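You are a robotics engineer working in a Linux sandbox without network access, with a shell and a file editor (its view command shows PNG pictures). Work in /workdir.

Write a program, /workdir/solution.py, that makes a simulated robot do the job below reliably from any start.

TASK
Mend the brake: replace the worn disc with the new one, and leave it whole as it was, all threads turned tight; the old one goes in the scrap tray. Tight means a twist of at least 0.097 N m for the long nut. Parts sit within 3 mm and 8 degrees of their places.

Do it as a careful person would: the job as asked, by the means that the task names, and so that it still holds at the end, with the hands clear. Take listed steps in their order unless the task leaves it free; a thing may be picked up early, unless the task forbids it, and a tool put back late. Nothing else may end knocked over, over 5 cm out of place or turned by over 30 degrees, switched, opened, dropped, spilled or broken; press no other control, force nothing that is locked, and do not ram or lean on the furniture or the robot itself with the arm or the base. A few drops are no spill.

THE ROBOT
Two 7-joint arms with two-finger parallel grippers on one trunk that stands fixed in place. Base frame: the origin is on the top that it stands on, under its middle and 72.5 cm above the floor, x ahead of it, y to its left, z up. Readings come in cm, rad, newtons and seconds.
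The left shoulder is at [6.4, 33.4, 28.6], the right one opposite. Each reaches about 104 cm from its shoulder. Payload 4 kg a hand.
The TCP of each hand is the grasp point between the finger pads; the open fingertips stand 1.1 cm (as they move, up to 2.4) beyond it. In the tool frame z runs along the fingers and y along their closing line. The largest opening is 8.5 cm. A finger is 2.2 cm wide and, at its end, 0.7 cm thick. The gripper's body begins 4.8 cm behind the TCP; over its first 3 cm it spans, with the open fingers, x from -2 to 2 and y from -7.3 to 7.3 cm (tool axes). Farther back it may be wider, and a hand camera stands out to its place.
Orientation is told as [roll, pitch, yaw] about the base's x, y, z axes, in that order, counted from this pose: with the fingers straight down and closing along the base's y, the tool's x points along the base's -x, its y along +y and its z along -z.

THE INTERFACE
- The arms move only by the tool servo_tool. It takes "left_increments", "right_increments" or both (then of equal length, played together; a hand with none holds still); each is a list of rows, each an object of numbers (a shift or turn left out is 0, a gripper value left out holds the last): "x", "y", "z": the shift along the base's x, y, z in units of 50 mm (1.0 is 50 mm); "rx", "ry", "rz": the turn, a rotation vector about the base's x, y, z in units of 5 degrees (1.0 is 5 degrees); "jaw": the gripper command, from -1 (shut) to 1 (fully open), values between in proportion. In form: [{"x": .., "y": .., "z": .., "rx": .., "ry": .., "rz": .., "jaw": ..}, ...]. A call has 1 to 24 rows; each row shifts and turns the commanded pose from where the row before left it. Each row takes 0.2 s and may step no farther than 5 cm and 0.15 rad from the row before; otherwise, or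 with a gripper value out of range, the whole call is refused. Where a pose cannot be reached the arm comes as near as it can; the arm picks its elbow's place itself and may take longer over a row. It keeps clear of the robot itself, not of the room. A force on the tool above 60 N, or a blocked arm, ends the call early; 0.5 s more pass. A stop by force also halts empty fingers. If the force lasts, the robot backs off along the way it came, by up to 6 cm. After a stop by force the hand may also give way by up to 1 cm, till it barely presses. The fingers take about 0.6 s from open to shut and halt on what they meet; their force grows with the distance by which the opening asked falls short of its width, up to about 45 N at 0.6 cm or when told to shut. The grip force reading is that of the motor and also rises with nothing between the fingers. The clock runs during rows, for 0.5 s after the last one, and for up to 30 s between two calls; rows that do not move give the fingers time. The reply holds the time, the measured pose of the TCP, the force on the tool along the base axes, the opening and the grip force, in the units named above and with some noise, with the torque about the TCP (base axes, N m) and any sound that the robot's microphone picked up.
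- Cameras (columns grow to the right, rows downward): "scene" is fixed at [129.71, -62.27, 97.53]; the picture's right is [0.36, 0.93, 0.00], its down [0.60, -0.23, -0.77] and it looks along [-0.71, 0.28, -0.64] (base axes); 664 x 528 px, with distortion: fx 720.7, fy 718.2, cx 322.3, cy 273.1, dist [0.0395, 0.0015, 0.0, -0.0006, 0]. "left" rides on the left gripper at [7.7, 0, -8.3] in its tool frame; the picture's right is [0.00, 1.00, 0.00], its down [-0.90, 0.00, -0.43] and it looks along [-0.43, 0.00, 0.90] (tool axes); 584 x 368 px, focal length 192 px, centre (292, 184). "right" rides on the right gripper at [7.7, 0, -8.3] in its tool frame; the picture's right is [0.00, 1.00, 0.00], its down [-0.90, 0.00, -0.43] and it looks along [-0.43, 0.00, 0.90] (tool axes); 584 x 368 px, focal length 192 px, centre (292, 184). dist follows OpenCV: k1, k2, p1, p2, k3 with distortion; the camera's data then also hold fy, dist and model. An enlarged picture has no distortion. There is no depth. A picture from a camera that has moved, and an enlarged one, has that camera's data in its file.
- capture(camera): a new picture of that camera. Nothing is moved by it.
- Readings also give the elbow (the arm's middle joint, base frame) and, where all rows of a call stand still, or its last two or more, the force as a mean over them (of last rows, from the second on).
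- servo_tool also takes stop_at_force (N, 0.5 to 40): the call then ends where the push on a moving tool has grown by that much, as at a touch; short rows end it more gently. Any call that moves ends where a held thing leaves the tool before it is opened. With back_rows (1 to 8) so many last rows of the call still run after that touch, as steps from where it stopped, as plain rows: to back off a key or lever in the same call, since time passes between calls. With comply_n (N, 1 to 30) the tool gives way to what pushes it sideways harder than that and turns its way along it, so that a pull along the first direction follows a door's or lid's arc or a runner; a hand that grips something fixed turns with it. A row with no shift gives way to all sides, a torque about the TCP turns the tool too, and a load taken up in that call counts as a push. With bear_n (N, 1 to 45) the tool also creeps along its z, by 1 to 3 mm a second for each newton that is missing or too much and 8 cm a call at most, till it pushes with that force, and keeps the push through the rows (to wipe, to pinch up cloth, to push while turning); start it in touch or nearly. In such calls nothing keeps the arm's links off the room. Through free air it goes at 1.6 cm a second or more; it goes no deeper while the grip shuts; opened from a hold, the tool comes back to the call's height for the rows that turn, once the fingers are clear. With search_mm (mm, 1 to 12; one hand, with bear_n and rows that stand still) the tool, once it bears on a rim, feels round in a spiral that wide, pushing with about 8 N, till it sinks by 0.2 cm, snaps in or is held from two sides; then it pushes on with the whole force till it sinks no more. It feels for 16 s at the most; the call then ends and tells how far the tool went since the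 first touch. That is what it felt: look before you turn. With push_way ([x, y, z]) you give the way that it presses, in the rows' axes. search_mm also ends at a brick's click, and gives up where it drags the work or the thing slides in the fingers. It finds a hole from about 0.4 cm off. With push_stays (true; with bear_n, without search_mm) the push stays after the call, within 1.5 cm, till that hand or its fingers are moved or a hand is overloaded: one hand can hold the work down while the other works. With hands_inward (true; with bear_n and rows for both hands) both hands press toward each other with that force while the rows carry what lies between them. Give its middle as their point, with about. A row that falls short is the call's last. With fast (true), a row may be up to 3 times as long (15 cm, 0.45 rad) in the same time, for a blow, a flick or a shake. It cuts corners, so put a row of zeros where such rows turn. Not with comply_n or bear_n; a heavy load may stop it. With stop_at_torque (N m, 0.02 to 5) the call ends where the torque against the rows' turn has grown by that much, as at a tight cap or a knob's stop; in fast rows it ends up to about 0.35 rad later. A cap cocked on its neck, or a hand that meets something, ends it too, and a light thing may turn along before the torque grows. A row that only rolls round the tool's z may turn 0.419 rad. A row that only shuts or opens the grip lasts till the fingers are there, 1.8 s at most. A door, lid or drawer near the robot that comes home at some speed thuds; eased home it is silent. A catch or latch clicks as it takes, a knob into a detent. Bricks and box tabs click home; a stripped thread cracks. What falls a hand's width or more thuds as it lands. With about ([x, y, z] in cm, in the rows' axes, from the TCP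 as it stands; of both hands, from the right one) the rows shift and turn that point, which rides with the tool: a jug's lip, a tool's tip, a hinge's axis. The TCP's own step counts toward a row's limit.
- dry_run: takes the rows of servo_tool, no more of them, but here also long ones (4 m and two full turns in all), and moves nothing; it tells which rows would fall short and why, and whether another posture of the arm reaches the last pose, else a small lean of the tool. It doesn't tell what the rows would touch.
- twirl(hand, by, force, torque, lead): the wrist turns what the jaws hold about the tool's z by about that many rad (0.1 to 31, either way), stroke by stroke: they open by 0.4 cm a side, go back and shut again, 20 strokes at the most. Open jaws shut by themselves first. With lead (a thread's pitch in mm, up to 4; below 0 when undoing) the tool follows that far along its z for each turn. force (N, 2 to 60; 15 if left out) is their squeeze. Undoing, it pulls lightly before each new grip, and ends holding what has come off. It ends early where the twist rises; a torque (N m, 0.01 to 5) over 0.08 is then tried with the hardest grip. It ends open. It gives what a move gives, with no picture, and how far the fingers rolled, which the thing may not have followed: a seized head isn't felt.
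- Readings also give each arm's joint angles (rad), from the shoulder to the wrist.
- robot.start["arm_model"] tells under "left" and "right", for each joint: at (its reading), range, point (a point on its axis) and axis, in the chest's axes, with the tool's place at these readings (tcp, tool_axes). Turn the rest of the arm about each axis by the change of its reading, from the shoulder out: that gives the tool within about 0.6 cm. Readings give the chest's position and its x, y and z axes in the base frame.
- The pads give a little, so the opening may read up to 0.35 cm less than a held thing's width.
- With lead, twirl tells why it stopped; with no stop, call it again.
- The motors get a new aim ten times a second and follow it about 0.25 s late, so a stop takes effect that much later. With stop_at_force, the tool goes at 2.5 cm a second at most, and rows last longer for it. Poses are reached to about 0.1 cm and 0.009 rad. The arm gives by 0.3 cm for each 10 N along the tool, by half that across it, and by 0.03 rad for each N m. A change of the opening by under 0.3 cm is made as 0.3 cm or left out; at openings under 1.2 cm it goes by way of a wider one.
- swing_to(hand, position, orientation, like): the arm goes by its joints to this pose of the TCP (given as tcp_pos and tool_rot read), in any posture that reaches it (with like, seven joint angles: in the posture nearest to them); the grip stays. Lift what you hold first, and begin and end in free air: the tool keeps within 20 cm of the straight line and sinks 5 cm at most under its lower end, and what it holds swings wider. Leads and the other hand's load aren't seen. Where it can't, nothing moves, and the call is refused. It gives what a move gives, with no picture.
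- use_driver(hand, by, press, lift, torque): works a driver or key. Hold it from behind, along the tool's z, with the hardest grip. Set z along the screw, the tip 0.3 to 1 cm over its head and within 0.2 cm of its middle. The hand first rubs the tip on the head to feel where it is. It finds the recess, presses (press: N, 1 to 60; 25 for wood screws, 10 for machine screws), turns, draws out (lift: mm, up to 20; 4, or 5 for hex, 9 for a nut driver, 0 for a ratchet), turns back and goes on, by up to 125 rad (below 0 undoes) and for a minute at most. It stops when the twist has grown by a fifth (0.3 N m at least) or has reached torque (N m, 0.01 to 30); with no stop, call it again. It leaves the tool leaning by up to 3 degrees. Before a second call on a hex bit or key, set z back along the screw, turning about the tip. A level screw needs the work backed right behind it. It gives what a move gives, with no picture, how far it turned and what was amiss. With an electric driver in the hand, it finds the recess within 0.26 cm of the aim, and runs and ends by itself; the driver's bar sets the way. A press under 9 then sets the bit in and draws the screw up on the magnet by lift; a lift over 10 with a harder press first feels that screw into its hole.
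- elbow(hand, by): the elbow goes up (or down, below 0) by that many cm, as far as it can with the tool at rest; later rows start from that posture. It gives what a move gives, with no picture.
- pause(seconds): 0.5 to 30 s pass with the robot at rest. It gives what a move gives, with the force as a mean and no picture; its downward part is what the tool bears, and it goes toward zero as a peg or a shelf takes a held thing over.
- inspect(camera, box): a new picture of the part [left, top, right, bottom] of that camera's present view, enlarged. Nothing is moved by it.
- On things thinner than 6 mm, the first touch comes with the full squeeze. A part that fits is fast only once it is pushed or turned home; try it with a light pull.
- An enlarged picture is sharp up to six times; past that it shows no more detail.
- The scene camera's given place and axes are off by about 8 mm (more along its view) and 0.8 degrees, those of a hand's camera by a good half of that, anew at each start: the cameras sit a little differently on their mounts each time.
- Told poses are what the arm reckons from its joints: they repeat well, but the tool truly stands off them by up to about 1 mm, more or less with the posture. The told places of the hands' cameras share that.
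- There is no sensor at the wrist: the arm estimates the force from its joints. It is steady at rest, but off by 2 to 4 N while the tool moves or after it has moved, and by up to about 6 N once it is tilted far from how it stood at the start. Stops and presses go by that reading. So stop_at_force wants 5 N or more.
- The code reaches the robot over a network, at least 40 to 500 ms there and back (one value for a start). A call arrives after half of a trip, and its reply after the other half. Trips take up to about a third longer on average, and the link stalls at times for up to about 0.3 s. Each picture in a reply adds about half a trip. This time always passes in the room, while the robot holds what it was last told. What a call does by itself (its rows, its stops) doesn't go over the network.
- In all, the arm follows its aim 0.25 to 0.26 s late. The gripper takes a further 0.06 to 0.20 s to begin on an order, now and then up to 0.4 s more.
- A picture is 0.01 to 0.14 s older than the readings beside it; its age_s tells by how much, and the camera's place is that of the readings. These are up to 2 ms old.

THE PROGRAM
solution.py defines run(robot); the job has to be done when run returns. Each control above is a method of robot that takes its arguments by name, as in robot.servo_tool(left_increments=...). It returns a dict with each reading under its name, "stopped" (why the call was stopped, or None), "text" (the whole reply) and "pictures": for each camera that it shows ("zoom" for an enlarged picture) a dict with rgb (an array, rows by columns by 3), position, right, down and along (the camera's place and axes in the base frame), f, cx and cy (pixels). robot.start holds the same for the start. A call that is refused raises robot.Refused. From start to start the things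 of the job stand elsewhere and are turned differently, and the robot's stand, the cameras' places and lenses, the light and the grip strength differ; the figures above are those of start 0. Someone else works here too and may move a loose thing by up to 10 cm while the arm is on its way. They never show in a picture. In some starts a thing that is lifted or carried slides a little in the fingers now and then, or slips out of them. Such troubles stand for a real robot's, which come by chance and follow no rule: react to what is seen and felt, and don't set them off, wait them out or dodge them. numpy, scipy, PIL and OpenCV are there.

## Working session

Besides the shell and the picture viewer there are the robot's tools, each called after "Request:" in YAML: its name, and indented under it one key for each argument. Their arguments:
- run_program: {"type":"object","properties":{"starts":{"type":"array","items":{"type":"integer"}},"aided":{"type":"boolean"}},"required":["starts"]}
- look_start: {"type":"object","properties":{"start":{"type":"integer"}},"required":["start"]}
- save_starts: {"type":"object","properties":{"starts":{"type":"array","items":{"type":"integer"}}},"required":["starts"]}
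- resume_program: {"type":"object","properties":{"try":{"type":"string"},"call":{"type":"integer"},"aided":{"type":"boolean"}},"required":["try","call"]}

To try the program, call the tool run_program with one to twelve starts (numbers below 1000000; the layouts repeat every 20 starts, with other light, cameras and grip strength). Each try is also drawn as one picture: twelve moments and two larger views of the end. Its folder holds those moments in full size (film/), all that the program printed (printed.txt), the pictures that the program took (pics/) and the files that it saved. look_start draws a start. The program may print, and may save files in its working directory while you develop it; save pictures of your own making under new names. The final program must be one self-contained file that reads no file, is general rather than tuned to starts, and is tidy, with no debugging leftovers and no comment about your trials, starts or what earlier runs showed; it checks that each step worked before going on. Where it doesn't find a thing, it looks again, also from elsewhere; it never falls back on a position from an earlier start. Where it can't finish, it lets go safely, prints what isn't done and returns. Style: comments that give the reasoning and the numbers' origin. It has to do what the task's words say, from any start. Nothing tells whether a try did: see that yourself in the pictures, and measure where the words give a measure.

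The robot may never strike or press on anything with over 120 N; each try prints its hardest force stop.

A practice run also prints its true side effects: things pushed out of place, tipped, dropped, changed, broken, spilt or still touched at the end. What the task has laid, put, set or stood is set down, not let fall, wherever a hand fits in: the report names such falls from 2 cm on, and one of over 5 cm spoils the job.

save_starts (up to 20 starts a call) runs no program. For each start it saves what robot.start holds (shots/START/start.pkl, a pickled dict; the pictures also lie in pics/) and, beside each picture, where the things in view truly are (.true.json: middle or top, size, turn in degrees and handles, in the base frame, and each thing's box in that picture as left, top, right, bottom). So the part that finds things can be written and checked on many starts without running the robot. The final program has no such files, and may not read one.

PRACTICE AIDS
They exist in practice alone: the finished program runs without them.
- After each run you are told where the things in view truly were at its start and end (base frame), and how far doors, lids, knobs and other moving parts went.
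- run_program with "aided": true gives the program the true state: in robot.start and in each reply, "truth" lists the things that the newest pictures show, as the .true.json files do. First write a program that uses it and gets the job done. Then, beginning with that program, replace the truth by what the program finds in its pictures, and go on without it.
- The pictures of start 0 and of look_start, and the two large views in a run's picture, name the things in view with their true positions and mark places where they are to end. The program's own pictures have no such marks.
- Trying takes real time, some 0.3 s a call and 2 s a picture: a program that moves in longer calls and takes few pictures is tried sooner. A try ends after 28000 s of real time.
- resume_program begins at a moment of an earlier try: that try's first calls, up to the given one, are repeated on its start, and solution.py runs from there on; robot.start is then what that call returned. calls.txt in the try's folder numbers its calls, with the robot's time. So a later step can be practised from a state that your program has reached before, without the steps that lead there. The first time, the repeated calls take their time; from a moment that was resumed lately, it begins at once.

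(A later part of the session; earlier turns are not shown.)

```bash
cd /workdir && cat src/c_vision.py src/d_arm.py
```

```text
# ---------------------------------------------------------------- seeing

class View:
    """One picture. mount is the camera's error (shift and turn in its own axes). hand and
    opening tell where the fingers stood, and screens lists shapes and their poses, so that
    edges behind these are left out."""

    def __init__(self, picture, mount=None, hand=None, opening=8.5):
        self.picture, self.rgb = picture, np.asarray(picture["rgb"])
        self.hand, self.opening, self.screens = hand, opening, []
        self.told = np.eye(4)
        self.told[:3] = np.c_[picture["right"], picture["down"], picture["along"],
                              picture["position"]]
        self.remount(np.zeros(6) if mount is None else mount)
        self.slopes = {}

    def remount(self, mount):
        self.frame = self.told @ nudge(mount)
        self.eye = place_of(self.frame)

    def project(self, points):
        """Pixel indices (column, row) of points; far outside for those behind the camera."""
        local = (np.asarray(points, float) - self.eye) @ self.frame[:3, :3]
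        plane = np.where(local[..., 2:] > 0.5,
                         local[..., :2] / np.maximum(local[..., 2:], 0.5), 9.0)
        picture = self.picture
        if "dist" in picture:
            # The tangential terms shift a point by under half a pixel and are left out.
            square = np.minimum((plane ** 2).sum(-1, keepdims=True), 1.0)
            plane = plane * (1 + picture["dist"][0] * square + picture["dist"][1] * square ** 2)
        return (plane * [picture["f"], picture.get("fy", picture["f"])]
                + [picture["cx"] - 0.5, picture["cy"] - 0.5])

    def ground(self, column, row, z):
        """The point at height z that a pixel shows (distortion left out)."""
        picture = self.picture
        ray = self.frame[:3, :3] @ [(column + 0.5 - picture["cx"]) / picture["f"],
                                    (row + 0.5 - picture["cy"]) / picture["f"], 1.0]
        return self.eye + ray * (z - self.eye[2]) / min(ray[2], -1e-3)

    def scale(self, point):
        """Pixels per cm at a point."""
        return self.picture["f"] / max(0.5, (point - self.eye) @ self.frame[:3, 2])

    def framed(self, pixels, margin=2):
        rows, columns = self.rgb.shape[:2]
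        return ((pixels >= margin) & (pixels <= [columns - 1 - margin, rows - 1 - margin])).all(-1)

    def sample(self, image, pixels):
        rows, columns = image.shape[:2]
        return image[np.clip(np.rint(pixels[..., 1]), 0, rows - 1).astype(int),
                     np.clip(np.rint(pixels[..., 0]), 0, columns - 1).astype(int)]

    def slope(self, blur):
        """Colour gradients along columns and rows, and their noise level. The square root
        of the brightness evens out edges in shade and in glare."""
        if blur not in self.slopes:
            image = cv2.GaussianBlur(np.sqrt(self.rgb.astype(np.float32)), (0, 0), blur)
            down, across = np.gradient(image, axis=(0, 1))
            noise = np.percentile(np.sqrt((across ** 2 + down ** 2).sum(2))[::3, ::3], 35)
            self.slopes[blur] = across, down, max(float(noise), 0.02 / blur)
        return self.slopes[blur]

    def behind_fingers(self, points):
        """Whether the line of sight to each point passes a finger or the gripper's body."""
        if self.hand is None:
            return np.zeros(np.shape(points)[:-1], bool)
        into_hand = np.linalg.inv(self.hand)
        local, eye = carried(into_hand, points), carried(into_hand, self.eye)
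        hidden = np.zeros(local.shape[:-1], bool)
        tip = finger_reach(self.opening)
        # The fingers are 2.2 cm wide; test where the ray crosses planes through them.
        for x in np.linspace(-1.2, 1.2, 5):
            share = (x - eye[0]) / np.maximum(local[..., 0] - eye[0], 1e-6)
            crossing = eye + share[..., None] * (local - eye)
            side, above_tip = abs(crossing[..., 1]) - self.opening / 2, crossing[..., 2] + tip
            finger = (above_tip > -0.1) & (side > -0.08) & (side < 1.2 + 0.6 * above_tip)
            body = (above_tip > 3.7) & (abs(crossing[..., 1]) < 7.5)
            hidden |= (share < 1) & (finger | body)
        return hidden

    def behind(self, points, shape, where):
        """Whether the line of sight to each point passes through a shape's body."""
        into_shape = np.linalg.inv(where)
        local = carried(into_shape, points)
        rays = carried(into_shape, self.eye) - local
        climb = np.where(abs(rays[..., 2:]) > 1e-6, rays[..., 2:], 1e-6)
        hidden = np.zeros(local.shape[:-1], bool)
        to_axis = -(local * rays)[..., :2].sum(-1) / ((rays[..., :2] ** 2).sum(-1) + 1e-9)
        for radius, bottom, top in shape.body:
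            # The body is shrunk a little, so that it doesn't hide its own edges.
            ends = ([bottom + 0.05, top - 0.05] - local[..., 2:]) / climb
            first, last = np.maximum(ends.min(-1), 0), np.minimum(ends.max(-1), 1)
            nearest = local + np.clip(to_axis, first, last)[..., None] * rays
            hidden |= (first < last) & (np.linalg.norm(nearest[..., :2], axis=-1) < radius - 0.05)
        return hidden

    def outline(self, shape, where):
        """A shape's edge points in the picture: pixels, normals, and which are in sight."""
        points = carried(where, shape.points)
        pixels = self.project(points)
        along = self.project(points + 0.01 * shape.tangents @ where[:3, :3].T) - pixels
        normals = along[:, ::-1] * [1, -1] / (np.linalg.norm(along, axis=1)[:, None] + 1e-9)
        in_sight = self.framed(pixels) & ~self.behind_fingers(points)
        for screen in [(shape, where)] + self.screens:
            in_sight &= ~self.behind(points, *screen)
        return pixels, normals, in_sight

    def snap(self, shape, where, reach):
        """Look for each edge point's edge up to reach (cm) to either side of it.
        Gives the pixels found, the normals, which were found and which are in sight."""
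        pixels, normals, in_sight = self.outline(shape, where)
        span = max(2.0, reach * self.scale(carried(where, shape.points.mean(0))))
        steps = np.linspace(-span, span, 41)
        probes = (pixels[:, None] + steps[:, None] * normals[:, None]).astype(np.float32)
        across, down, noise = self.slope(1.0)
        across, down = (cv2.remap(image, probes[..., 0], probes[..., 1], cv2.INTER_LINEAR)
                        for image in (across, down))
        strength = np.linalg.norm(across * normals[:, None, :1] + down * normals[:, None, 1:],
                                  axis=2)
        whole = np.sqrt((across ** 2 + down ** 2).sum(2))
        # An edge counts if it is a peak, well above the grain, and runs the expected way.
        peak = np.zeros(strength.shape, bool)
        peak[:, 1:-1] = (strength[:, 1:-1] >= strength[:, :-2]) & (strength[:, 1:-1] > strength[:, 2:])
        peak &= (strength > 2.5 * noise) & (strength > 0.87 * whole)
        best = (peak * np.sqrt(strength) * np.exp(-(steps / span) ** 2)).argmax(1)
        index = np.arange(len(pixels))
        return probes[index, best], normals, peak[index, best] & in_sight, in_sight

    def tint(self, colour):
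        """Mask of the red, green or yellow (brass, brake lining) pixels. Ratios are taken
        against the picture's greyer half, which cancels the camera's colour cast."""
        logs = np.log(cv2.GaussianBlur(self.rgb.astype(np.float32), (0, 0), 0.8) + 12)
        warm, cold = logs[..., 0] - logs[..., 1], logs[..., 2] - logs[..., 1]
        vivid = abs(warm) + abs(cold)
        grey = vivid <= np.median(vivid)
        warm, cold = warm - np.median(warm[grey]), cold - np.median(cold[grey])
        if colour == "red":
            return (warm > 0.35) & (cold > -0.4 * warm)
        if colour == "green":
            return (warm < -0.13) & (cold < -0.02)
        return (cold < -0.25) & (warm > -0.08) & (warm < -1.1 * cold)


def search(view, shape, guess, span, turn=0.0, count=1, axes=None, swivel=False):
    """The likeliest poses of a shape within span (cm) of a guess, best first. Poses are
    scored by how well the picture's edges run along the shape's. The shifts lie in the level
    plane, or along the two given axes. The shape turns by up to turn about its own axis; with
    swivel it turns about the vertical instead, so that it leans in any direction."""
    axes = np.eye(3)[:2] if axes is None else axes
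    scale = view.scale(carried(guess, shape.points.mean(0)))
    step = max(span / 32, 1.5 / scale, 0.12 if swivel and shape.radius > 1 else 0.03)
    across, down, noise = view.slope(round(max(0.8, 0.6 * step * scale), 1))
    xx, yy, xy = (across ** 2).sum(2), (down ** 2).sum(2), (across * down).sum(2)
    field = np.dstack([xx - yy, 2 * xy]) / (xx + yy + (4 * noise) ** 2)[..., None]
    field[[0, -1]], field[:, [0, -1]] = 0, 0
    line = np.arange(-round(span / step), round(span / step) + 1) * step
    shifts = line[:, None, None] * axes[0] + line[None, :, None] * axes[1]
    if swivel:
        middle, steps = shape.middle(guess), int(12 + 36 * np.sin(lean_of(guess)))
        guesses = [pose(middle, 2 * np.pi * k / steps) @ shifted(guess, -middle) for k in range(steps)]
    else:
        turn = min(turn, shape.period / 2)
        steps = 1 + 2 * int(np.ceil(turn / max(step / shape.radius, 0.04)))
        guesses = [turned(guess, angle) for angle in np.linspace(-turn, turn, steps)]
    scores = []
    for where in guesses:
        _, normals, in_sight = view.outline(shape, where)
        if in_sight.sum() < 0.3 * len(in_sight) or span > shape.radius:
            in_sight = ~view.behind(carried(where, shape.points), shape, where)
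        doubled = np.c_[normals[:, 0] ** 2 - normals[:, 1] ** 2, 2 * normals.prod(1)][in_sight]
        pixels = view.project(carried(where, shape.points[in_sight]) + shifts[:, :, None])
        scores.append((view.sample(field, pixels) * doubled).sum(-1).mean(-1))
    best_guess, score = np.argmax(scores, axis=0), np.max(scores, axis=0)
    window = 1 + 2 * max(1, int(0.3 * shape.radius / step))
    peaks = np.argwhere(score == ndimage.maximum_filter(score, window))
    peaks = sorted(map(tuple, peaks), key=lambda cell: -score[cell])[:count]
    return [shifted(guesses[best_guess[cell]], shifts[cell]) for cell in peaks]


def solve(misses, start, sigma):
    """Robust Gauss-Newton on misses (pixels). sigma is each unknown's prior spread around
    zero; an unknown with a spread of 0 stays as it is."""
    values, free = np.array(start, float), np.flatnonzero(sigma)
    sigma = np.asarray(sigma, float)[free]
    for width in (4.0, 2.0, 1.0, 1.0):
        miss = misses(values)
        slopes = np.array([(misses(values + 1e-4 * np.eye(len(values))[k]) - miss) / 1e-4
                           for k in free])
        weighted = slopes / (1 + (miss / width) ** 2)
        values[free] -= np.linalg.solve(weighted @ slopes.T + np.diag(sigma ** -2.0),
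                                        weighted @ miss + values[free] / sigma ** 2)
    return values


def edge_misses(view, shape, where, match):
    pixels, normals, found, _ = match
    return ((view.project(carried(where, shape.points)) - pixels) * normals).sum(1)[found]


def agreement(view, shape, where):
    """The share of a shape's visible edges that the picture shows within 0.04 cm or 1 px."""
    match = view.snap(shape, where, 0.08)
    near = max(1.0, 0.04 * view.scale(carried(where, shape.points.mean(0))))
    hits = (abs(edge_misses(view, shape, where, match)) < near).sum()
    return hits / max(match[3].sum(), 0.4 * len(shape.points))


# Agreements: true sightings mostly reach 0.7 to 1, chance ones stay under 0.5.
SEEN, SURE = 0.55, 0.7
# The spreads of a fit's shifts and turns.
LEVEL = (1, 1, 0, 0, 0, 0.3)            # a part at a known height: it shifts and turns
UPRIGHT = (1, 1, 1, 0, 0, 0.3)          # its height is unknown too
ANYHOW = (1, 1, 1, 0.2, 0.2, 0.3)       # it may also lean


def fit(views, shape, guess, sigma, reach=0.15, anchor=None):
    """Refine a pose on the edges in one or more views; gives it and its agreement. sigma
    is the spread of the shifts and turns in the anchor's frame, by default a level one."""
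    anchor = pose(carried(guess, shape.points.mean(0))) if anchor is None else anchor
    shows_turn = shape.period > 0 or abs(anchor[:3, 2] @ guess[:3, 2]) < 0.9
    sigma = np.array(sigma, float) * [1, 1, 1, 1, 1, shows_turn]
    back = np.linalg.inv(anchor) @ guess
    six = np.zeros(6)
    for share in (1.0, 0.7, 0.5, 0.35):
        matches = [view.snap(shape, anchor @ nudge(six) @ back, max(0.04, reach * share))
                   for view in views]
        six = solve(lambda values: np.concatenate(
            [edge_misses(view, shape, anchor @ nudge(values) @ back, match)
             for view, match in zip(views, matches)]), six, sigma)
    where = anchor @ nudge(six) @ back
    return where, float(np.mean([agreement(view, shape, where) for view in views]))


def likeliest(results):
    """Of (pose, agreement) pairs, the one that agrees best."""
    return max(results, key=lambda result: result[1], default=(None, 0.0))


def locate(view, shape, guess, span, turn=np.pi, sigma=LEVEL, count=3, heights=(0.0,), swivel=False):
    """Search and refine, starting from each of the heights (cm) over the guess. Gives the
    best pose and its agreement."""
    starts = [start for height in heights
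              for start in search(view, shape, shifted(guess, UP * height), span, turn, count,
                                  swivel=swivel)]
    return likeliest(fit([view], shape, start, sigma, max(0.1, span / 20)) for start in starts)


def on_sightline(view, point, z):
    """The point at height z that a view shows in the same place as a given point."""
    return view.eye + (point - view.eye) * (z - view.eye[2]) / min(point[2] - view.eye[2], -1e-3)


def locate_resting(view, part, point, span, floor=0.0):
    """A part that rests in any of its lies on a level floor, near a line of sight."""
    def attempt(lie):
        rest = shifted(part.shape.resting(lie.lean), UP * floor)
        foot = on_sightline(view, point, part.shape.middle(rest)[2]) * [1, 1, 0]
        return locate(view, lie.shape, shifted(rest, foot), span, count=2, swivel=lie.lean == QUARTER)

    return likeliest(map(attempt, part.lies))


def locate_askew(view, part, point, span, floor):
    """A part that leans on something, its lowest point about at a floor."""
    def attempt(lean):
        shape, rest = part.lie_at(lean).shape, shifted(part.shape.resting(lean), UP * floor)
        foot = on_sightline(view, point, shape.middle(rest)[2]) * [1, 1, 0]
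        start, = search(view, shape, shifted(rest, foot), span, swivel=True)
        start, _ = fit([view], shape, start, ANYHOW, 0.4)
        return locate(view, shape, start, 0.2, sigma=ANYHOW, count=1)

    return likeliest(map(attempt, (0.2, 0.5, np.pi - 0.35)))


def triangulate(views, points):
< truncated lines 277-280 >
...s, views)))


def colour_spots(view, part):
    """Where patches of a thing's colour and of about its size lie, taken as on the bench."""
    mask = cv2.morphologyEx(view.tint(part.colour).astype(np.uint8), cv2.MORPH_CLOSE, np.ones((3, 3)))
    spots = []
    for contour in cv2.findContours(mask, cv2.RETR_EXTERNAL, cv2.CHAIN_APPROX_SIMPLE)[0]:
        rim = np.array([view.ground(*pixel, part.shape.height / 2)[:2] for pixel in contour[:, 0]])
        middle, radius = cv2.minEnclosingCircle(rim.astype(np.float32))
        if 0.5 * part.shape.radius < radius < 1.6 * part.shape.radius + 1.5:
            spots.append(np.array([*middle, part.shape.height / 2]))
    return spots


def spot(thing, views):
    """The pose of a coloured thing that stands on the bench in one of the views, or None."""
    results = []
    for view in views:
        for point in colour_spots(view, thing):
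            where, _ = locate(view, thing.shape, pose(point * [1, 1, 0]),
                              0.8 + 0.2 * thing.shape.radius, count=2)
            if thing.shape is TRAY:     # it may be cut off in one view, and then fits two ways
                where, _ = fit(views, TRAY, where, LEVEL, 0.3)
            results.append((where, agreement(view, thing.shape, where)))
    where, score = likeliest(results)
    return where if score > SEEN else None


def hood_candidates(views):
    """Places where a green cylinder of the motor's size would explain the pictures, best
    first. Pictures of the motor on the leaflet and green lockers fit one view at most."""
    xs, ys = np.meshgrid(np.arange(0.0, 95), np.arange(-70.0, 71), indexing="ij")
    feet = np.dstack([xs, ys, 0 * xs])
    body = np.array([heading(k * SIXTH) * 5.0 + UP * z for k in range(6) for z in (11, 15.5)])
    total = np.zeros(xs.shape)
    for view in views:
        green = cv2.blur(view.tint("green").astype(np.float32), (3, 3))

        def share(points):
            pixels = view.project(points)
            return (view.sample(green, pixels) * view.framed(pixels)).mean(-1)

        away = (feet - view.eye) * [1, 1, 0]
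        away /= np.linalg.norm(away, axis=2, keepdims=True) + 1e-6
        aside = np.cross(away, UP)
        around = [share(np.stack([feet + way * r + UP * 16.5 for r in (8.5, 10)], axis=2))
                  for way in (aside, -aside, away)]
        total += np.maximum(share(feet[:, :, None] + body) - 0.5 * np.sum(around, axis=0), 0)
    total = ndimage.gaussian_filter(total, 1.0)
    peaks = np.argwhere((total == ndimage.maximum_filter(total, 13)) & (total > 0.25))
    return [feet[cell] for cell in sorted(map(tuple, peaks), key=lambda cell: -total[cell])]


def calibrate(views, sightings):
    """The camera's mounting error and the hood's true place, from the hood as each view
    alone shows it. Turning the wrist between the views tells the two apart."""
    matches = [view.snap(HOOD, where, 0.06) for view, where in zip(views, sightings)]
    middle = np.mean([place_of(where) for where in sightings], axis=0) * [1, 1, 0]

    def hood(values):
        return pose(middle + [*values[6:], HOOD_SEAT])

    def misses(values):
        for view in views:
            view.remount(values[:6])
        return np.concatenate([edge_misses(view, HOOD, hood(values), match)
                               for view, match in zip(views, matches)])

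    # Spreads from the robot's data: some 0.5 cm (more along the view) and 0.5 degrees.
    # They are scaled down fivefold since neighbouring edge points do not err independently.
    sigma = np.array([0.5, 0.5, 1.0, 0.009, 0.009, 0.009, 5, 5]) / 5
    values = np.zeros(8)
    for reach in (0.12, 0.07, 0.05):
        values = solve(misses, solve(lambda v: misses(v) / 5, values, sigma * 5), sigma)
        misses(values)
        matches = [view.snap(HOOD, hood(values), reach) for view in views]
    return values[:6], hood(values), min(agreement(view, HOOD, hood(values)) for view in views)


# ---------------------------------------------------------------- the arms

UPPER_ARM, FOREARM, WRIST_TO_TCP = 42.08, 31.44, 30.95      # from the robot's arm_model
# The hand camera in the hand's frame (see pose): columns are right, down, along, place.
CAMERA = np.array([[0, 0.902, 0.431, -7.7], [1, 0, 0, 0], [0, 0.431, -0.902, 8.3], [0, 0, 0, 1]])
HIGH = 38.0             # TCP height for overviews and swings: 10 cm over the leaflet
TOUCH = 6.0             # N; the force reading drifts by up to 4 N in motion


def jaw_row(opening):
    return {"jaw": float(np.clip(2 * opening / MAX_OPENING - 1, -1, 1))}


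def step_row(start, end):
    """The servo row from one pose to the next, in its units of 5 cm and 5 degrees."""
    turn = Rotation.from_matrix(end[:3, :3] @ start[:3, :3].T).as_rotvec(degrees=True)
    values = np.r_[end[:3, 3] - start[:3, 3], turn] / 5
    return dict(zip(("x", "y", "z", "rx", "ry", "rz"), map(float, values)))


class Arm:
    """One arm. aim is the pose it was last told, from which the next rows count."""

    def __init__(self, robot, side):
        self.robot, self.side = robot, side
        model = robot.start["arm_model"][side]
        # The shoulder lies on the first joint's axis, at the second joint's height.
        self.shoulder = (np.array([*model["point"][0][:2], model["point"][1][2]])
                         + robot.start["chest position"])
        self.sign = np.sign(model["axis"][0][2])        # the arms' odd joints are mirrored
        self.mount = np.zeros(6)
        # The held part, the lie that it was taken from, the grip, and its pose in the hand's frame.
        self.holding = self.lie = self.grip = self.grasp = None
        self.picture_size = robot.start["pictures"][side]["rgb"].shape[1::-1]
        self.focal = robot.start["pictures"][side]["f"]
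        self.reply = robot.start
        self.aim = self.pose

    def read(self, name):
        return self.reply[f"{self.side}_{name}"]

    @property
    def pose(self):
        return pose(self.read("tcp_pos"), *self.read("tool_rot")[::-1])

    @property
    def z(self):
        return self.read("tcp_pos")[2]

    # Postures

    def bearing(self, point):
        return float(np.arctan2(point[1] - self.shoulder[1], point[0] - self.shoulder[0]))

    def easy_yaw(self, point):
        """The hand's yaw over a point at which the last joint is in the middle of its range."""
        return self.bearing(point) + np.pi

    def postures(self, hands):
        """Joint angles for a hand pose, or a stack of them, with the elbow straight up; and
        whether each pose is in reach with 0.1 rad or more left to every joint's stop."""
        out = place_of(hands) + WRIST_TO_TCP * hands[..., :3, 2] - self.shoulder
        bend = np.arccos(np.clip(((out ** 2).sum(-1) - UPPER_ARM ** 2 - FOREARM ** 2)
                                 / (2 * UPPER_ARM * FOREARM), -1, 1))
        swing = np.arctan2(out[..., 1], out[..., 0])
        lift = (np.arctan2(np.hypot(out[..., 0], out[..., 1]), out[..., 2])
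                - np.arctan2(FOREARM * np.sin(bend), UPPER_ARM + FOREARM * np.cos(bend)))
        forearm = Rotation.from_euler("ZY", np.stack([swing, lift + bend], -1).reshape(-1, 2))
        # With all joints at 0 the hand points straight up, its frame rolled by half a turn.
        rest = (forearm.inv().as_matrix().reshape(*swing.shape, 3, 3) @ hands[..., :3, :3]
                * [1, -1, -1])
        twist = np.arctan2(rest[..., 1, 2], rest[..., 0, 2])
        nod = np.arccos(np.clip(rest[..., 2, 2], -1, 1))
        spin = np.arctan2(rest[..., 2, 1], -rest[..., 2, 0])
        # A hand that points away from the shoulder gets there by nodding backwards.
        back = abs(twist) > 2.0
        twist, nod, spin = wrap(twist + np.pi * back), np.where(back, -nod, nod), wrap(spin + np.pi * back)
        # The arm is also kept off the stretched elbow, where it moves badly.
        in_reach = (bend > 0.45) & (bend < 2.4) & (abs(swing) < 2.2) & (abs(nod) < 1.92) & (abs(spin) < 2.95)
        return np.stack([swing * self.sign, lift, 0 * lift, bend, -twist * self.sign, nod,
                         -spin * self.sign], -1), in_reach

    # Moving

    def call(self, control, **arguments):
        try:
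            self.reply = getattr(self.robot, control)(**arguments)
        except self.robot.Refused as refusal:
            self.aim = self.pose
            raise Trouble(f"the robot refused a move: {refusal}") from refusal
        # The pads give, so the opening may read up to 0.35 cm under a held part's width.
        if self.holding and ("left the tool" in (self.reply["stopped"] or "")
                             or self.read("opening") < 0.8 * self.grip.width - 0.35):
            part = self.release()
            part.lose()
            raise Trouble(f"the {part.name} slipped out of the fingers")
        return self.reply

    def release(self):
        """Note that the held part is on its own from here on."""
        part, self.holding = self.holding, None
        part.pose, self.aim = self.pose @ self.grasp, self.pose
        return part

    def play(self, rows, **options):
        """Run rows, 24 to a call. Gives why they ended early, or None."""
        for first in range(0, len(rows), 24):
            reply = self.call("servo_tool", **{f"{self.side}_increments": rows[first:first + 24]},
                              **options)
            if reply["stopped"] or "out of reach" in reply["text"]:
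                self.aim = self.pose
                return reply["stopped"] or "out of reach"
        return None

    def path(self, goal, step):
        """Poses on the way to a goal. Distance and bearing from the shoulder change evenly,
        and so does the last joint's angle: the way then never crosses the unreachable zone
        at the shoulder or that joint's end stop. It starts and ends gently."""
        def coordinates(hand, spin_near):
            place = place_of(hand)
            roll, pitch, yaw = Rotation.from_matrix(hand[:3, :3]).as_euler("xyz")
            spin = spin_near + wrap(yaw - self.easy_yaw(place) - spin_near)
            return np.array([flat(place - self.shoulder), self.bearing(place), place[2],
                             spin, pitch, roll])

        def hand_at(values):
            place = self.shoulder * [1, 1, 0] + heading(values[1]) * values[0] + UP * values[2]
            return pose(place, values[3] + values[1] + np.pi, values[4], values[5])

        # Twirling may leave the hand more than half a turn from its easy yaw.
        start = coordinates(self.aim, self.read("joint angles")[6] * self.sign)
        end = coordinates(goal, 0.0 if apart(self.aim, goal)[1] > 0.1 else start[3])
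        change = abs(end - start)
        length = np.linalg.norm([change[0], change[1] * max(start[0], end[0]), change[2]])
        turn = np.linalg.norm([change[1] + change[3], change[4], change[5]])
        count = int(np.ceil(max(length / step, turn / 0.135, 0.1)))     # 0.15 rad a row at most
        speeds = np.r_[0.4, np.ones(count), 0.4] if count > 2 else np.ones(count)
        return [hand_at(start + share * (end - start))
                for share in np.cumsum(speeds) / speeds.sum()]

    def trace(self, poses, opening=None, **options):
        rows = [step_row(start, end) for start, end in zip([self.aim] + poses, poses)]
        if opening is not None:
            rows[0].update(jaw_row(opening))
        self.aim = poses[-1]
        return self.play(rows, **options)

    def go(self, goal, step=3.0, opening=None, exact=False):
        """Move through free air, and check that the hand got there."""
        for attempt in range(3):
            why = self.trace(self.path(goal, step), opening)
            distance, angle = apart(goal, self.pose)
            # Poses are reached to 0.1 cm and 0.009 rad; more is an offset left in the aim.
            if distance < (0.1 if exact else 0.2) and angle < (0.01 if exact else 0.02):
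                return
            self.aim = self.pose
            if np.linalg.norm(self.read("ft_force")) > 2 * TOUCH:
                raise Trouble(f"the {self.side} hand is held up")
        if distance > 0.3 or angle > 0.03:
            raise Trouble(f"the {self.side} hand stopped {distance:.1f} cm short: {why}")

    def rise(self, z, step=3.0):
        """Go straight up to a height, or as far as the arm reaches."""
        if self.aim[2, 3] < z:
            self.trace(self.path(at_height(self.aim, z), step))

    def swing(self, goal):
        """Go to a pose high in free air by the joints, ending with the elbow straight up.
        Servo rows keep whatever posture the arm has, which may run into a joint's stop."""
        joints, in_reach = self.postures(goal)
        if not in_reach:
            return False
        try:
            self.call("swing_to", hand=self.side, position=place_of(goal).tolist(),
                      orientation=Rotation.from_matrix(goal[:3, :3]).as_euler("xyz").tolist(),
                      like=joints.tolist())
        except Trouble:
            return False
        self.aim = self.pose
        return apart(goal, self.pose)[0] < 1.0

    def stand_by(self, bearing):
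        """Wait high up at a bearing from the shoulder, with the elbow over the hand."""
        goal = pose(self.shoulder * [1, 1, 0] + heading(bearing) * 40 + UP * (HIGH + 8), bearing + np.pi)
        self.rise(HIGH)
        if not self.swing(goal):
            self.go(goal)

    def jaw(self, opening):
        self.play([jaw_row(opening)])
        return self.read("opening")

    def lower(self, goal, force=TOUCH, step=0.25):
        """Go on toward a goal until something is touched; tells whether it was. A stop
        counts only if a second try gets no farther, since the force reading drifts."""
        for attempt in range(5):
            before = place_of(self.pose)
            if not self.trace(self.path(goal, step), stop_at_force=force):
                return False
            if attempt and np.linalg.norm(place_of(self.pose) - before) < 0.12:
                break
        return True

    # Looking

    def look(self, point=None, half=None):
        """The hand camera's whole view, or the part that shows half (cm) around a point."""
        if point is None:
            picture = self.robot.capture(camera=self.side)["pictures"][self.side]
        else:
            local = carried(np.linalg.inv(self.pose @ CAMERA @ nudge(self.mount)), point)
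            size, depth = np.array(self.picture_size), max(local[2], 1.0)
            # Enlarging by more than six times adds no detail.
            halves = size / 2 * np.clip(2 * self.focal * half / depth / size[1], 1 / 6, 1)
            middle = np.clip(size / 2 + self.focal * local[:2] / depth, halves, size - halves)
            box = np.rint(np.r_[middle - halves, middle + halves]).astype(int).tolist()
            picture = self.robot.inspect(camera=self.side, box=box)["pictures"]["zoom"]
        return View(picture, self.mount, self.pose, self.read("opening"))
```

```bash
cd /workdir && cat src/e_bench.py
```

```text
# ---------------------------------------------------------------- the bench

CELL = 0.25             # cm; about one pixel of a hand camera 46 cm above the bench
MAP_HALF = 60.0
TALL = 27.0             # the height taken for what isn't known: that of the leaflet
HOVER = 5.0             # cm short of its goal at which the hand looks and aims
MARGIN = 2.5            # cm kept clear on the way; the arm cuts corners by about 1 cm
STEEP = 1.1             # rad; a hand that leans more has its wrist too near the bench


def hand_spheres(opening):
    """The hand and wrist as spheres (x, y, z, radius) in the hand's frame."""
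    half, tip = opening / 2, -finger_reach(opening)
    side = [(0.6, half + 0.3, tip + 0.5, 0.5), (-0.6, half + 0.3, tip + 0.5, 0.5),
            (0, half + 0.2, tip + 2.0, 1.1), (0, half + 0.6, tip + 3.8, 1.2),
            (0, half + 1.8, 3.8, 1.7), (0, 5.0, 6.5, 2.1), (-5.5, 2.2, 16.5, 3.0)]
    middle = [(0, 0, 8.5, 3.8), (0, 0, 13, 5.5), (0, 0, 19, 4.8), (0, 0, 25, 4.8),
              (0, 0, 31, 5.5), (-7.9, 0, 8.5, 2.6)]
    return np.array(side + [(x, -y, z, r) for x, y, z, r in side] + middle)


def load_spheres(arm):
    """The held part as spheres in the hand's frame. A part that slides swings by some 18
    degrees; their radius covers half of that, and MARGIN the rest."""
    shape = arm.holding.shape
    ends = [circle(share * shape.radius, z, count)[:, :3] for z in (0, shape.height)
            for share, count in ((1, 16), (0.6, 8), (0, 1))]
    hull = carried(arm.grasp, np.vstack(ends))
    return np.c_[hull, np.full(len(hull), 0.16 * shape.height)]


def squaring(hold):
    """The turn about a part's own axis after which the fingers close along its x and the
    hand is on its y side. However the part then leans (see Shape.resting), they close level."""
    if abs(hold[2, 1]) > 0.7:           # they close along that axis, so it makes no odds
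        return np.eye(4)
    angle = np.arctan2(hold[1, 1], hold[0, 1])
    return pose((0, 0, 0), np.pi * (heading(angle + QUARTER) @ hold[:3, 2] < -1e-6) - angle)


def squared(holds):
    """The distinct holds that remain after squaring, and which of them each hold becomes."""
    holds = np.array([squaring(hold) @ hold for hold in holds])
    _, first, which = np.unique(holds.round(4) + 0.0, axis=0, return_index=True, return_inverse=True)
    return holds[first], which.ravel()


class Goals:
    """Poses to which a part may be brought, their merits, and how far the hand may lean
    there. With free, the part may also be turned about its own axis."""

    def __init__(self, poses, merits=0.0, free=False, lean=STEEP):
        self.poses = np.reshape(poses, (-1, 4, 4))
        self.merits = np.ravel(merits) + np.zeros(len(self.poses))
        self.free, self.lean = free, lean


class Bench:
    """The bench round the motor: where its top is bare, and what stands on it."""

    def __init__(self, plate, views, things, shoulders):
        self.plate, self.motor, self.things = plate, place_of(plate), things
        self.studs = []
        # The terminal box is taken to be on each side of the motor that isn't seen to be free.
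        self.box_sides = [side for side in (turned(plate, k * QUARTER) for k in range(4))
                          if not any(self.lacks_box(view, side) for view in views)]
        self.refused = []               # hand poses that the arm has failed to reach
        # The robot's own stand: the arms' feet, and the post with its bracket.
        self.stand = [(pose(shoulder * [1, 1, 0]), 0, 0, 8.0, 60) for shoulder in shoulders]
        self.stand += [(np.eye(4), 0, 0, 2.5, 100)]
        xs, ys = np.meshgrid(*[np.arange(-MAP_HALF, MAP_HALF, CELL)] * 2, indexing="ij")
        self.points = self.motor + np.dstack([xs, ys, 0 * xs])
        plans = [self.plan_view(view) for view in views]
        on_top = self.front_edge(plans)
        distance = np.hypot(xs, ys)
        bare = np.any([self.bare(*plan, on_top, distance) for plan in plans], axis=0)
        # Known things are kept as solids, and may move. In a picture they reach out beyond
        # their feet by up to 0.7 times their height.
        bare |= distance < PLATE.radius + 2
        for thing in things:
            if thing.pose is not None and not thing.mounted:
                bare |= (np.linalg.norm(self.points - place_of(thing.pose), axis=2)
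                         < thing.shape.radius + 0.7 * thing.shape.height + 1.5)
        # Specks under 2 cm wide are stains and shadows' edges. Gaps under 9 cm between the
        # rest are plain parts of one thing, such as the paper between the leaflet's pictures.
        unknown = ndimage.distance_transform_edt(on_top & ~bare) * CELL > 1.0
        unknown = ndimage.distance_transform_edt(~unknown) * CELL < 1.0 + 4.5
        unknown = ndimage.distance_transform_edt(unknown) * CELL > 4.5
        unknown[[0, -1]] = unknown[:, [0, -1]] = True
        areas, _ = ndimage.label(~unknown & on_top)
        unknown = areas != np.bincount(areas[areas > 0]).argmax()      # islands don't count
        self.to_unknown = ndimage.distance_transform_edt(~(unknown & on_top)) * CELL
        self.to_edge = (ndimage.distance_transform_edt(on_top) * CELL if not on_top.all()
                        else self.to_unknown)

    def cell(self, points):
        index = np.rint((np.asarray(points)[..., :2] - self.motor[:2] + MAP_HALF) / CELL)
        return tuple(np.moveaxis(np.clip(index, 0, len(self.points) - 1).astype(int), -1, 0))

    # The map

    def plan_view(self, view):
        """A picture laid out on the bench's plane: its colour slopes, and what it covers."""
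        pixels = view.project(self.points).astype(np.float32)
        image = cv2.remap(view.rgb.astype(np.float32), pixels[..., 0], pixels[..., 1],
                          cv2.INTER_LINEAR, borderMode=cv2.BORDER_REPLICATE)
        logs = cv2.GaussianBlur(np.log(image + 20), (0, 0), 1.0)
        # The top is mottled in brightness but not in hue, so hue weighs three times as much.
        grey = logs.mean(2, keepdims=True)
        slopes = np.stack(np.gradient(grey + 3 * (logs - grey), axis=(0, 1)), axis=-1)
        return slopes, view.framed(pixels) & ~view.behind_fingers(self.points)

    def lacks_box(self, view, side):
        points = carried(side, [(8.6, y, 7.0) for y in (-1.5, 0, 1.5)])
        pixels = view.project(points)
        return (view.framed(pixels) & ~view.sample(view.tint("green"), pixels) & ~view.behind_fingers(points)
                & ~view.behind(points, HOOD, at_height(side, HOOD_SEAT))).all()

    def front_edge(self, plans):
        """The cells on the bench's side of its front edge. That is the one straight line
        near the motor that runs through the whole picture; the leaflet's foot is short."""
        distances, along = np.arange(PLATE.radius, 40, CELL), np.arange(-45.0, 45, 2)
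        grains = [np.median(np.linalg.norm(slopes, axis=(2, 3))[seen]) for slopes, seen in plans]
        best, on_top = 0.5, np.ones(self.points.shape[:2], bool)
        for angle in np.radians(np.arange(360)):
            out = heading(angle)
            cells = self.cell(self.motor + distances[:, None, None] * out
                              + along[:, None] * np.cross(UP, out))
            hits = looks = 0
            for (slopes, seen), grain in zip(plans, grains):
                strength = np.linalg.norm(slopes[cells] @ out[:2], axis=-1) / grain
                hits += (seen[cells] * strength ** 2 / (strength ** 2 + 4)).sum(1)
                looks += seen[cells].sum(1)
            score = hits / np.maximum(looks, len(along))
            if score.max() > best:
                best, on_top = score.max(), (self.points - self.motor) @ out < distances[score.argmax()]
        return on_top

    @staticmethod
    def bare(slopes, seen, on_top, distance):
        """The plain areas of one view that reach up to the motor's plate."""
        strength = np.linalg.norm(slopes, axis=(2, 3))
        plain = seen & on_top & (strength < 3.0 * np.median(strength[seen & on_top]))
        cores = ndimage.binary_erosion(plain, np.ones((7, 7)))      # shuts gaps in outlines
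        labels, _ = ndimage.label(cores)
        ring = labels[(distance > PLATE.radius + 2) & (distance < PLATE.radius + 5)]
        cores &= (np.bincount(ring, minlength=labels.max() + 1) > 0.05 * len(ring))[labels]
        return ndimage.binary_dilation(cores, np.ones((7, 7)))

    # Clearance

    def solids(self, skip=None):
        """All that is known to stand about, as upright rounded boxes from the bench up:
        (pose, half length, half width, corner radius, top)."""
        solids = [(self.plate, 8.5, 8.5, 0, 0.6), (self.plate, 0, 0, 6.6, DISC_SEAT),
                  (self.plate, 0, 0, 0.6, STUD_TOP),        # the shaft
                  (np.eye(4), 7.5, 2.5, 2.5, 16)]           # the bracket on the robot's post
        solids += [(side @ pose((7, 0, 0)), 2.5, 3.3, 0, BOX_TOP) for side in self.box_sides]
        solids += [(self.plate @ pose((x, y, 0)), 0, 0, 0.7, 1.3)       # the plate's bolts
                   for x in (-7, 7) for y in (-7, 7)]
        solids += [(pose(stud), 0, 0, 0.45, STUD_TOP) for stud in self.studs]
        for thing in self.things:
            if thing is skip or thing.pose is None:
                continue
            if thing.shape is TRAY:
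                x, y = TRAY_HALVES
                solids += [(thing.pose, x, y, 0, TRAY_FLOOR)]
                solids += [(thing.pose @ pose((side * x, 0, 0)), 0, y, 0.3, 3.5) for side in (1, -1)]
                solids += [(thing.pose @ pose((0, side * y, 0)), x, 0, 0.3, 3.5) for side in (1, -1)]
                continue
            axis = thing.pose[:3, 2]
            sin, cos = flat(axis), abs(axis[2])
            for radius, bottom, top, x, y in [(*one, 0, 0) for one in thing.shape.body] + [*thing.shape.lugs]:
                middle, half = carried(thing.pose, (x, y, (bottom + top) / 2)), (top - bottom) / 2
                solids += [(pose(middle, np.arctan2(axis[1], axis[0])), half * sin,
                            radius * (1 - cos), radius * cos, middle[2] + half * cos + radius * sin)]
        return solids

    @staticmethod
    def distance(points, solids):
        """From each point to the nearest solid; below zero inside one."""
        nearest = np.full(points.shape[:-1], np.inf)
        for where, half_x, half_y, radius, top in solids:
            x, y = points[..., 0] - where[0, 3], points[..., 1] - where[1, 3]
            cos, sin = np.cos(yaw_of(where)), np.sin(yaw_of(where))
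            x, y = abs(cos * x + sin * y) - half_x, abs(cos * y - sin * x) - half_y
            aside = (np.hypot(np.maximum(x, 0), np.maximum(y, 0)) + np.minimum(np.maximum(x, y), 0)
                     - radius)
            above = points[..., 2] - top
            nearest = np.minimum(nearest, np.hypot(np.maximum(aside, 0), np.maximum(above, 0))
                                 + np.minimum(np.maximum(aside, above), 0))
        return nearest

    def gap(self, points, solids):
        """The level distance from points to the nearest solid, however low that is."""
        return self.distance(points - UP * 100, solids)

    def room(self, hands, spheres, solids, floor=0.0):
        """The least clearance of spheres that ride with each of a stack of hand poses."""
        points = carried(hands, spheres[:, :3])
        # The unknown is taken as upright walls, which errs by 2 cm or more on the safe side.
        unknown = np.maximum(self.to_unknown[self.cell(points)] + 2, points[..., 2] - TALL)
        nearest = np.min([self.distance(points, solids), unknown, points[..., 2] - floor], axis=0)
        return (nearest - spheres[:, 3]).min(-1)

    def ease(self, arm, hands, part, grip, most_lean=STEEP):
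        """How well each of a stack of hand poses suits for taking or leaving a part: clear of
        all else, nearly upright, with the wrist near mid range. Minus infinity where it won't do."""
        joints, usable = arm.postures(hands)
        usable &= arm.postures(hands @ pose(UP * HOVER))[1] & (lean_of(hands) < most_lean)
        usable &= abs(hands[..., 2, 1]) < 0.6
        for refused in self.refused:
            usable &= ((np.linalg.norm(place_of(hands - refused)[..., :2], axis=-1) > 4)
                       | (np.linalg.norm((hands - refused)[..., :3, :3], axis=(-2, -1)) > 0.7))
        hands, joints, spheres = hands[usable], joints[usable], hand_spheres(grip.wide)
        solids = self.solids(skip=part) + self.stand
        # The fingers pass close to things by design, and feel their way; the rest of the hand
        # wants more room. The spheres stand out from the true shapes by about 0.5 cm.
        fingers = spheres[:, 2] < 3
        finger_room, body_room = (self.room(hands, spheres[some], solids) for some in (fingers, ~fingers))
        lean, bend, spin = lean_of(hands), joints[:, 3], abs(joints[:, 6])
        score = np.full(usable.shape, -np.inf)
        score[usable] = np.where(
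            (finger_room > -0.9) & (body_room > -0.5),
            2 * np.minimum(finger_room, 0.5) + 5 * np.minimum(finger_room + 0.1, 0)
            + np.minimum(body_room, 3.0) + 2 * np.minimum(body_room, 0.5)
            - 2.5 * lean - 2 * lean ** 2 - 10 * abs(hands[:, 2, 1])
            - 0.15 * spin ** 2 - 3 * np.maximum(spin - 2.4, 0) - 0.3 * joints[:, 4] ** 2
            - 3 * np.maximum(bend - 2.2, 0) - 2 * np.maximum(0.7 - bend, 0), -np.inf)
        return score

    # Plans

    def worth(self, arm, part, grip, holds, goals):
        """The merit of each goal (rows) for a part in each of some holds (columns)."""
        holds, which = squared(holds) if goals.free else (holds, np.arange(len(holds)))
        ease = self.ease(arm, goals.poses[:, None] @ holds, part, grip, goals.lean)
        return (ease + goals.merits[:, None])[:, which]

    def best_hold(self, arm, part, goals):
        """The best way to take a part as it lies that also serves at a goal: the part's pose,
        a grip and one of its holds. None if there is none."""
        best, most = None, -np.inf
        # Only the proper grip will do for putting a part on the motor.
        for rank, grip in enumerate(part.lie.grips[:None if goals.free else 1]):
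            for where in part.like_poses:
                score = self.ease(arm, where @ grip.holds, part, grip) - 1.5 * bool(rank)
                holds, score = grip.holds[np.isfinite(score)], score[np.isfinite(score)]
                if len(holds) and len(goals.poses):
                    score += self.worth(arm, part, grip, holds, goals).max(0)
                    if score.max() > most:
                        best, most = (where, grip, holds[score.argmax()]), score.max()
        return best

    def best_goal(self, arm, goals):
        """The pose to which the held part is best brought; None if no goal can be reached."""
        hold = np.linalg.inv(arm.grasp)
        score = self.worth(arm, arm.holding, arm.grip, hold[None], goals)[:, 0]
        if not np.isfinite(score).any():
            return None
        return goals.poses[score.argmax()] @ (squaring(hold) if goals.free else np.eye(4))

    def sites(self, arm, spots, part, radius):
        """How well spots on the bench suit a part: with room round it, away from the edge and
        the robot's stand, and in the ring (29 to 67 cm out) that an upright hand reaches."""
        out, off_motor = (spots - arm.shoulder)[:, :2], (spots - self.motor)[:, :2]
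        reach, distance = np.linalg.norm(out, axis=1) + 1e-6, np.linalg.norm(off_motor, axis=1)
        # On its way out to the spot the arm should pass the post by 10 cm.
        share = np.clip(-out @ arm.shoulder[:2] / reach ** 2, 0, 1)
        past_post = np.linalg.norm(arm.shoulder[:2] + share[:, None] * out, axis=1)
        gap = np.minimum(self.gap(spots, self.solids(skip=part) + self.stand),
                         self.to_unknown[self.cell(spots)] - 2) - radius
        brink = self.to_edge[self.cell(spots)] - radius
        halfway = self.to_unknown[self.cell(self.motor + (spots - self.motor) * [[[0.4]], [[0.7]]])]
        # Gaps count up to what the open hand needs.
        score = (np.minimum(gap, 3.0) + 0.15 * np.minimum(gap, 5.0)
                 + 0.4 * np.minimum(brink, 5.0) + 0.2 * np.minimum(brink, 14.0)
                 - 0.08 * distance - 0.3 * np.maximum(7 - halfway.min(0), 0)
                 - 0.3 * np.maximum(abs(reach - 48) - 19, 0) - 1.5 * np.maximum(10 - past_post, 0)
                 - 0.3 * np.maximum(13 - self.gap(spots, self.stand), 0))
        # One thing should not stand under the way from the motor to another.
        for other in self.things:
            if other is not part and other.pose is not None and not other.mounted:
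                x, y, _ = place_of(other.pose) - self.motor
                angle = abs(wrap(np.arctan2(off_motor[:, 1], off_motor[:, 0]) - np.arctan2(y, x)))
                score -= 0.1 * np.maximum(6 - angle * np.minimum(distance, np.hypot(x, y)), 0)
        # A wide part stands safely with a quarter of its radius over the edge.
        return np.where((gap > 0.7) & (brink > -0.25 * radius) & (abs(reach - 50) < 30), score, -np.inf)

    def places(self, arm, part, lean, avoid=()):
        """Goals on the bare bench for a part at a lean, from which it can be taken on again."""
        spots = self.points[::4, ::4].reshape(-1, 3)
        spots = spots[np.linalg.norm(spots - self.motor, axis=1) < 48]
        radius = part.shape.radius if lean == 0 else np.hypot(part.shape.radius, part.shape.height / 2)
        # The way should be short, the more so with the weak holds on a part that has toppled.
        score = (self.sites(arm, spots, part, radius) - (0.2 if part.lie.lean else 0.05)
                 * np.linalg.norm((spots - place_of(part.pose))[:, :2], axis=1))
        for spot in avoid:
            score[np.linalg.norm((spots - spot)[:, :2], axis=1) < 2 * radius + 1] = -np.inf
        # The magnet comes off last and needs much room: leave it a good place.
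        magnet, = (thing for thing in self.things if thing.shape is MAGNET)
        if part is not magnet and (magnet.seat is None or magnet.mounted and not magnet.handled):
            later = self.sites(arm, spots, part, MAGNET.radius)
            top = np.argsort(-later)[:400]
            left = np.linalg.norm(spots[:, None] - spots[top], axis=2) > radius + MAGNET.radius + 1.5
            score += np.maximum(np.where(left, later[top], -np.inf).max(1), -20)
        chosen, merits = [], []
        while len(chosen) < 20 and np.isfinite(score.max()):
            chosen.append(pose(spots[score.argmax()]))
            merits.append(score.max())
            score[np.linalg.norm(spots - place_of(chosen[-1]), axis=1) < 3.5] = -np.inf
        chosen = np.reshape(chosen, (-1, 1, 4, 4))
        turns = chosen @ np.array([pose((0, 0, 0), yaw) for yaw in ALL_ROUND[::2]])
        lie = part.lie_at(lean if lean >= QUARTER else 0.0)
        grip = lie.grips[0]
        if lie.lean:        # one hold has to take it up, and to right it further on the spot
            up, down = (self.ease(arm, turns[:, :, None] @ part.shape.resting(lean) @ squared(grip.holds)[0],
                                  part, grip) for lean in (lean, lie.aims[0]))
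            again = (up + down.max(1, keepdims=True)).max(2)
        else:               # upright, it can be taken from any side
            again = self.ease(arm, chosen @ grip.holds, part, grip, part.seat_lean).max(1, keepdims=True)
        return Goals(turns @ part.shape.resting(lean), np.array(merits)[:, None] + again + np.zeros(12),
                     free=True)

    def safe_heights(self, poses, spheres, solids, margins=MARGIN):
        """For each hand pose, the least height from which on spheres clear everything."""
        low, high = np.full(len(poses), -0.5), np.full(len(poses), 36.0)
        for halving in range(7):
            lift = (low + high) / 2
            lifted = poses.copy()
            lifted[:, 2, 3] += lift
            free = self.room(lifted, spheres, solids, floor=-np.inf) >= margins
            low, high = np.where(free, low, lift), np.where(free, lift, high)
        # Over the bare bench, 4 cm leave room for a nut or disc that has been moved into the way.
        lowest = (carried(poses, spheres[:, :3])[..., 2] - spheres[:, 3]).min(1)
        return poses[:, 2, 3] + np.maximum(np.maximum(high, 0), 4.0 - lowest)

    def route(self, arm, goal, step):
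        """Poses that lead to a goal. Of a straight and some bowed ways the one is taken that
        stays lowest and well on the bench, so that what slips comes to least harm."""
        straight = np.array([arm.aim] + arm.path(goal, step))
        spheres, solids = hand_spheres(arm.read("opening")), self.solids(skip=arm.holding)
        if arm.holding:
            spheres = np.vstack([spheres, load_spheres(arm)])
        ends, index = straight[[0, -1]], np.arange(len(straight))
        end_room = np.maximum(self.room(ends, spheres, solids, floor=-np.inf) - 0.1, 0)
        across = np.cross(UP, place_of(goal - arm.aim)) * np.sin(np.pi * index / index[-1])[:, None]

        def bowed(share):
            poses = straight.copy()
            poses[:, :3, 3] += share * across
            # Where the way begins or ends close to something, the margin grows from there.
            from_ends = np.linalg.norm(place_of(poses[:, None] - ends)[..., :2], axis=2)
            margins = np.minimum((end_room + 0.4 * from_ends).min(1), MARGIN)
            heights = self.safe_heights(poses, spheres, solids, margins)
            # Keep each height for the neighbouring poses too, and climb one step a row at most.
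            poses[:, 2, 3] = (heights - step * np.maximum(abs(index[:, None] - index) - 1, 0)).max(1)
            return poses

        def cost(poses):
            way = np.linalg.norm(np.diff(place_of(poses), axis=0), axis=1).sum()
            brink = np.maximum(12 - self.to_edge[self.cell(place_of(poses))], 0).mean()
            return (poses[:, 2, 3].mean() + 0.4 * way + 1.5 * brink * bool(arm.holding)
                    + 100 * (~arm.postures(poses)[1]).mean()
                    + 100 * (self.room(poses, spheres, self.stand) < 0).mean())

        def upright(hand, start, end):
            count = int(np.ceil(abs(end - start) / step))
            return [at_height(hand, z) for z in np.linspace(start, end, count + 1)[1:]]

        poses = min(map(bowed, (0, 0.15, -0.15, 0.3, -0.3)), key=cost)
        return (upright(arm.aim, arm.aim[2, 3], poses[0, 2, 3]) + list(poses[1:])
                + upright(goal, poses[-1, 2, 3], goal[2, 3]))
```

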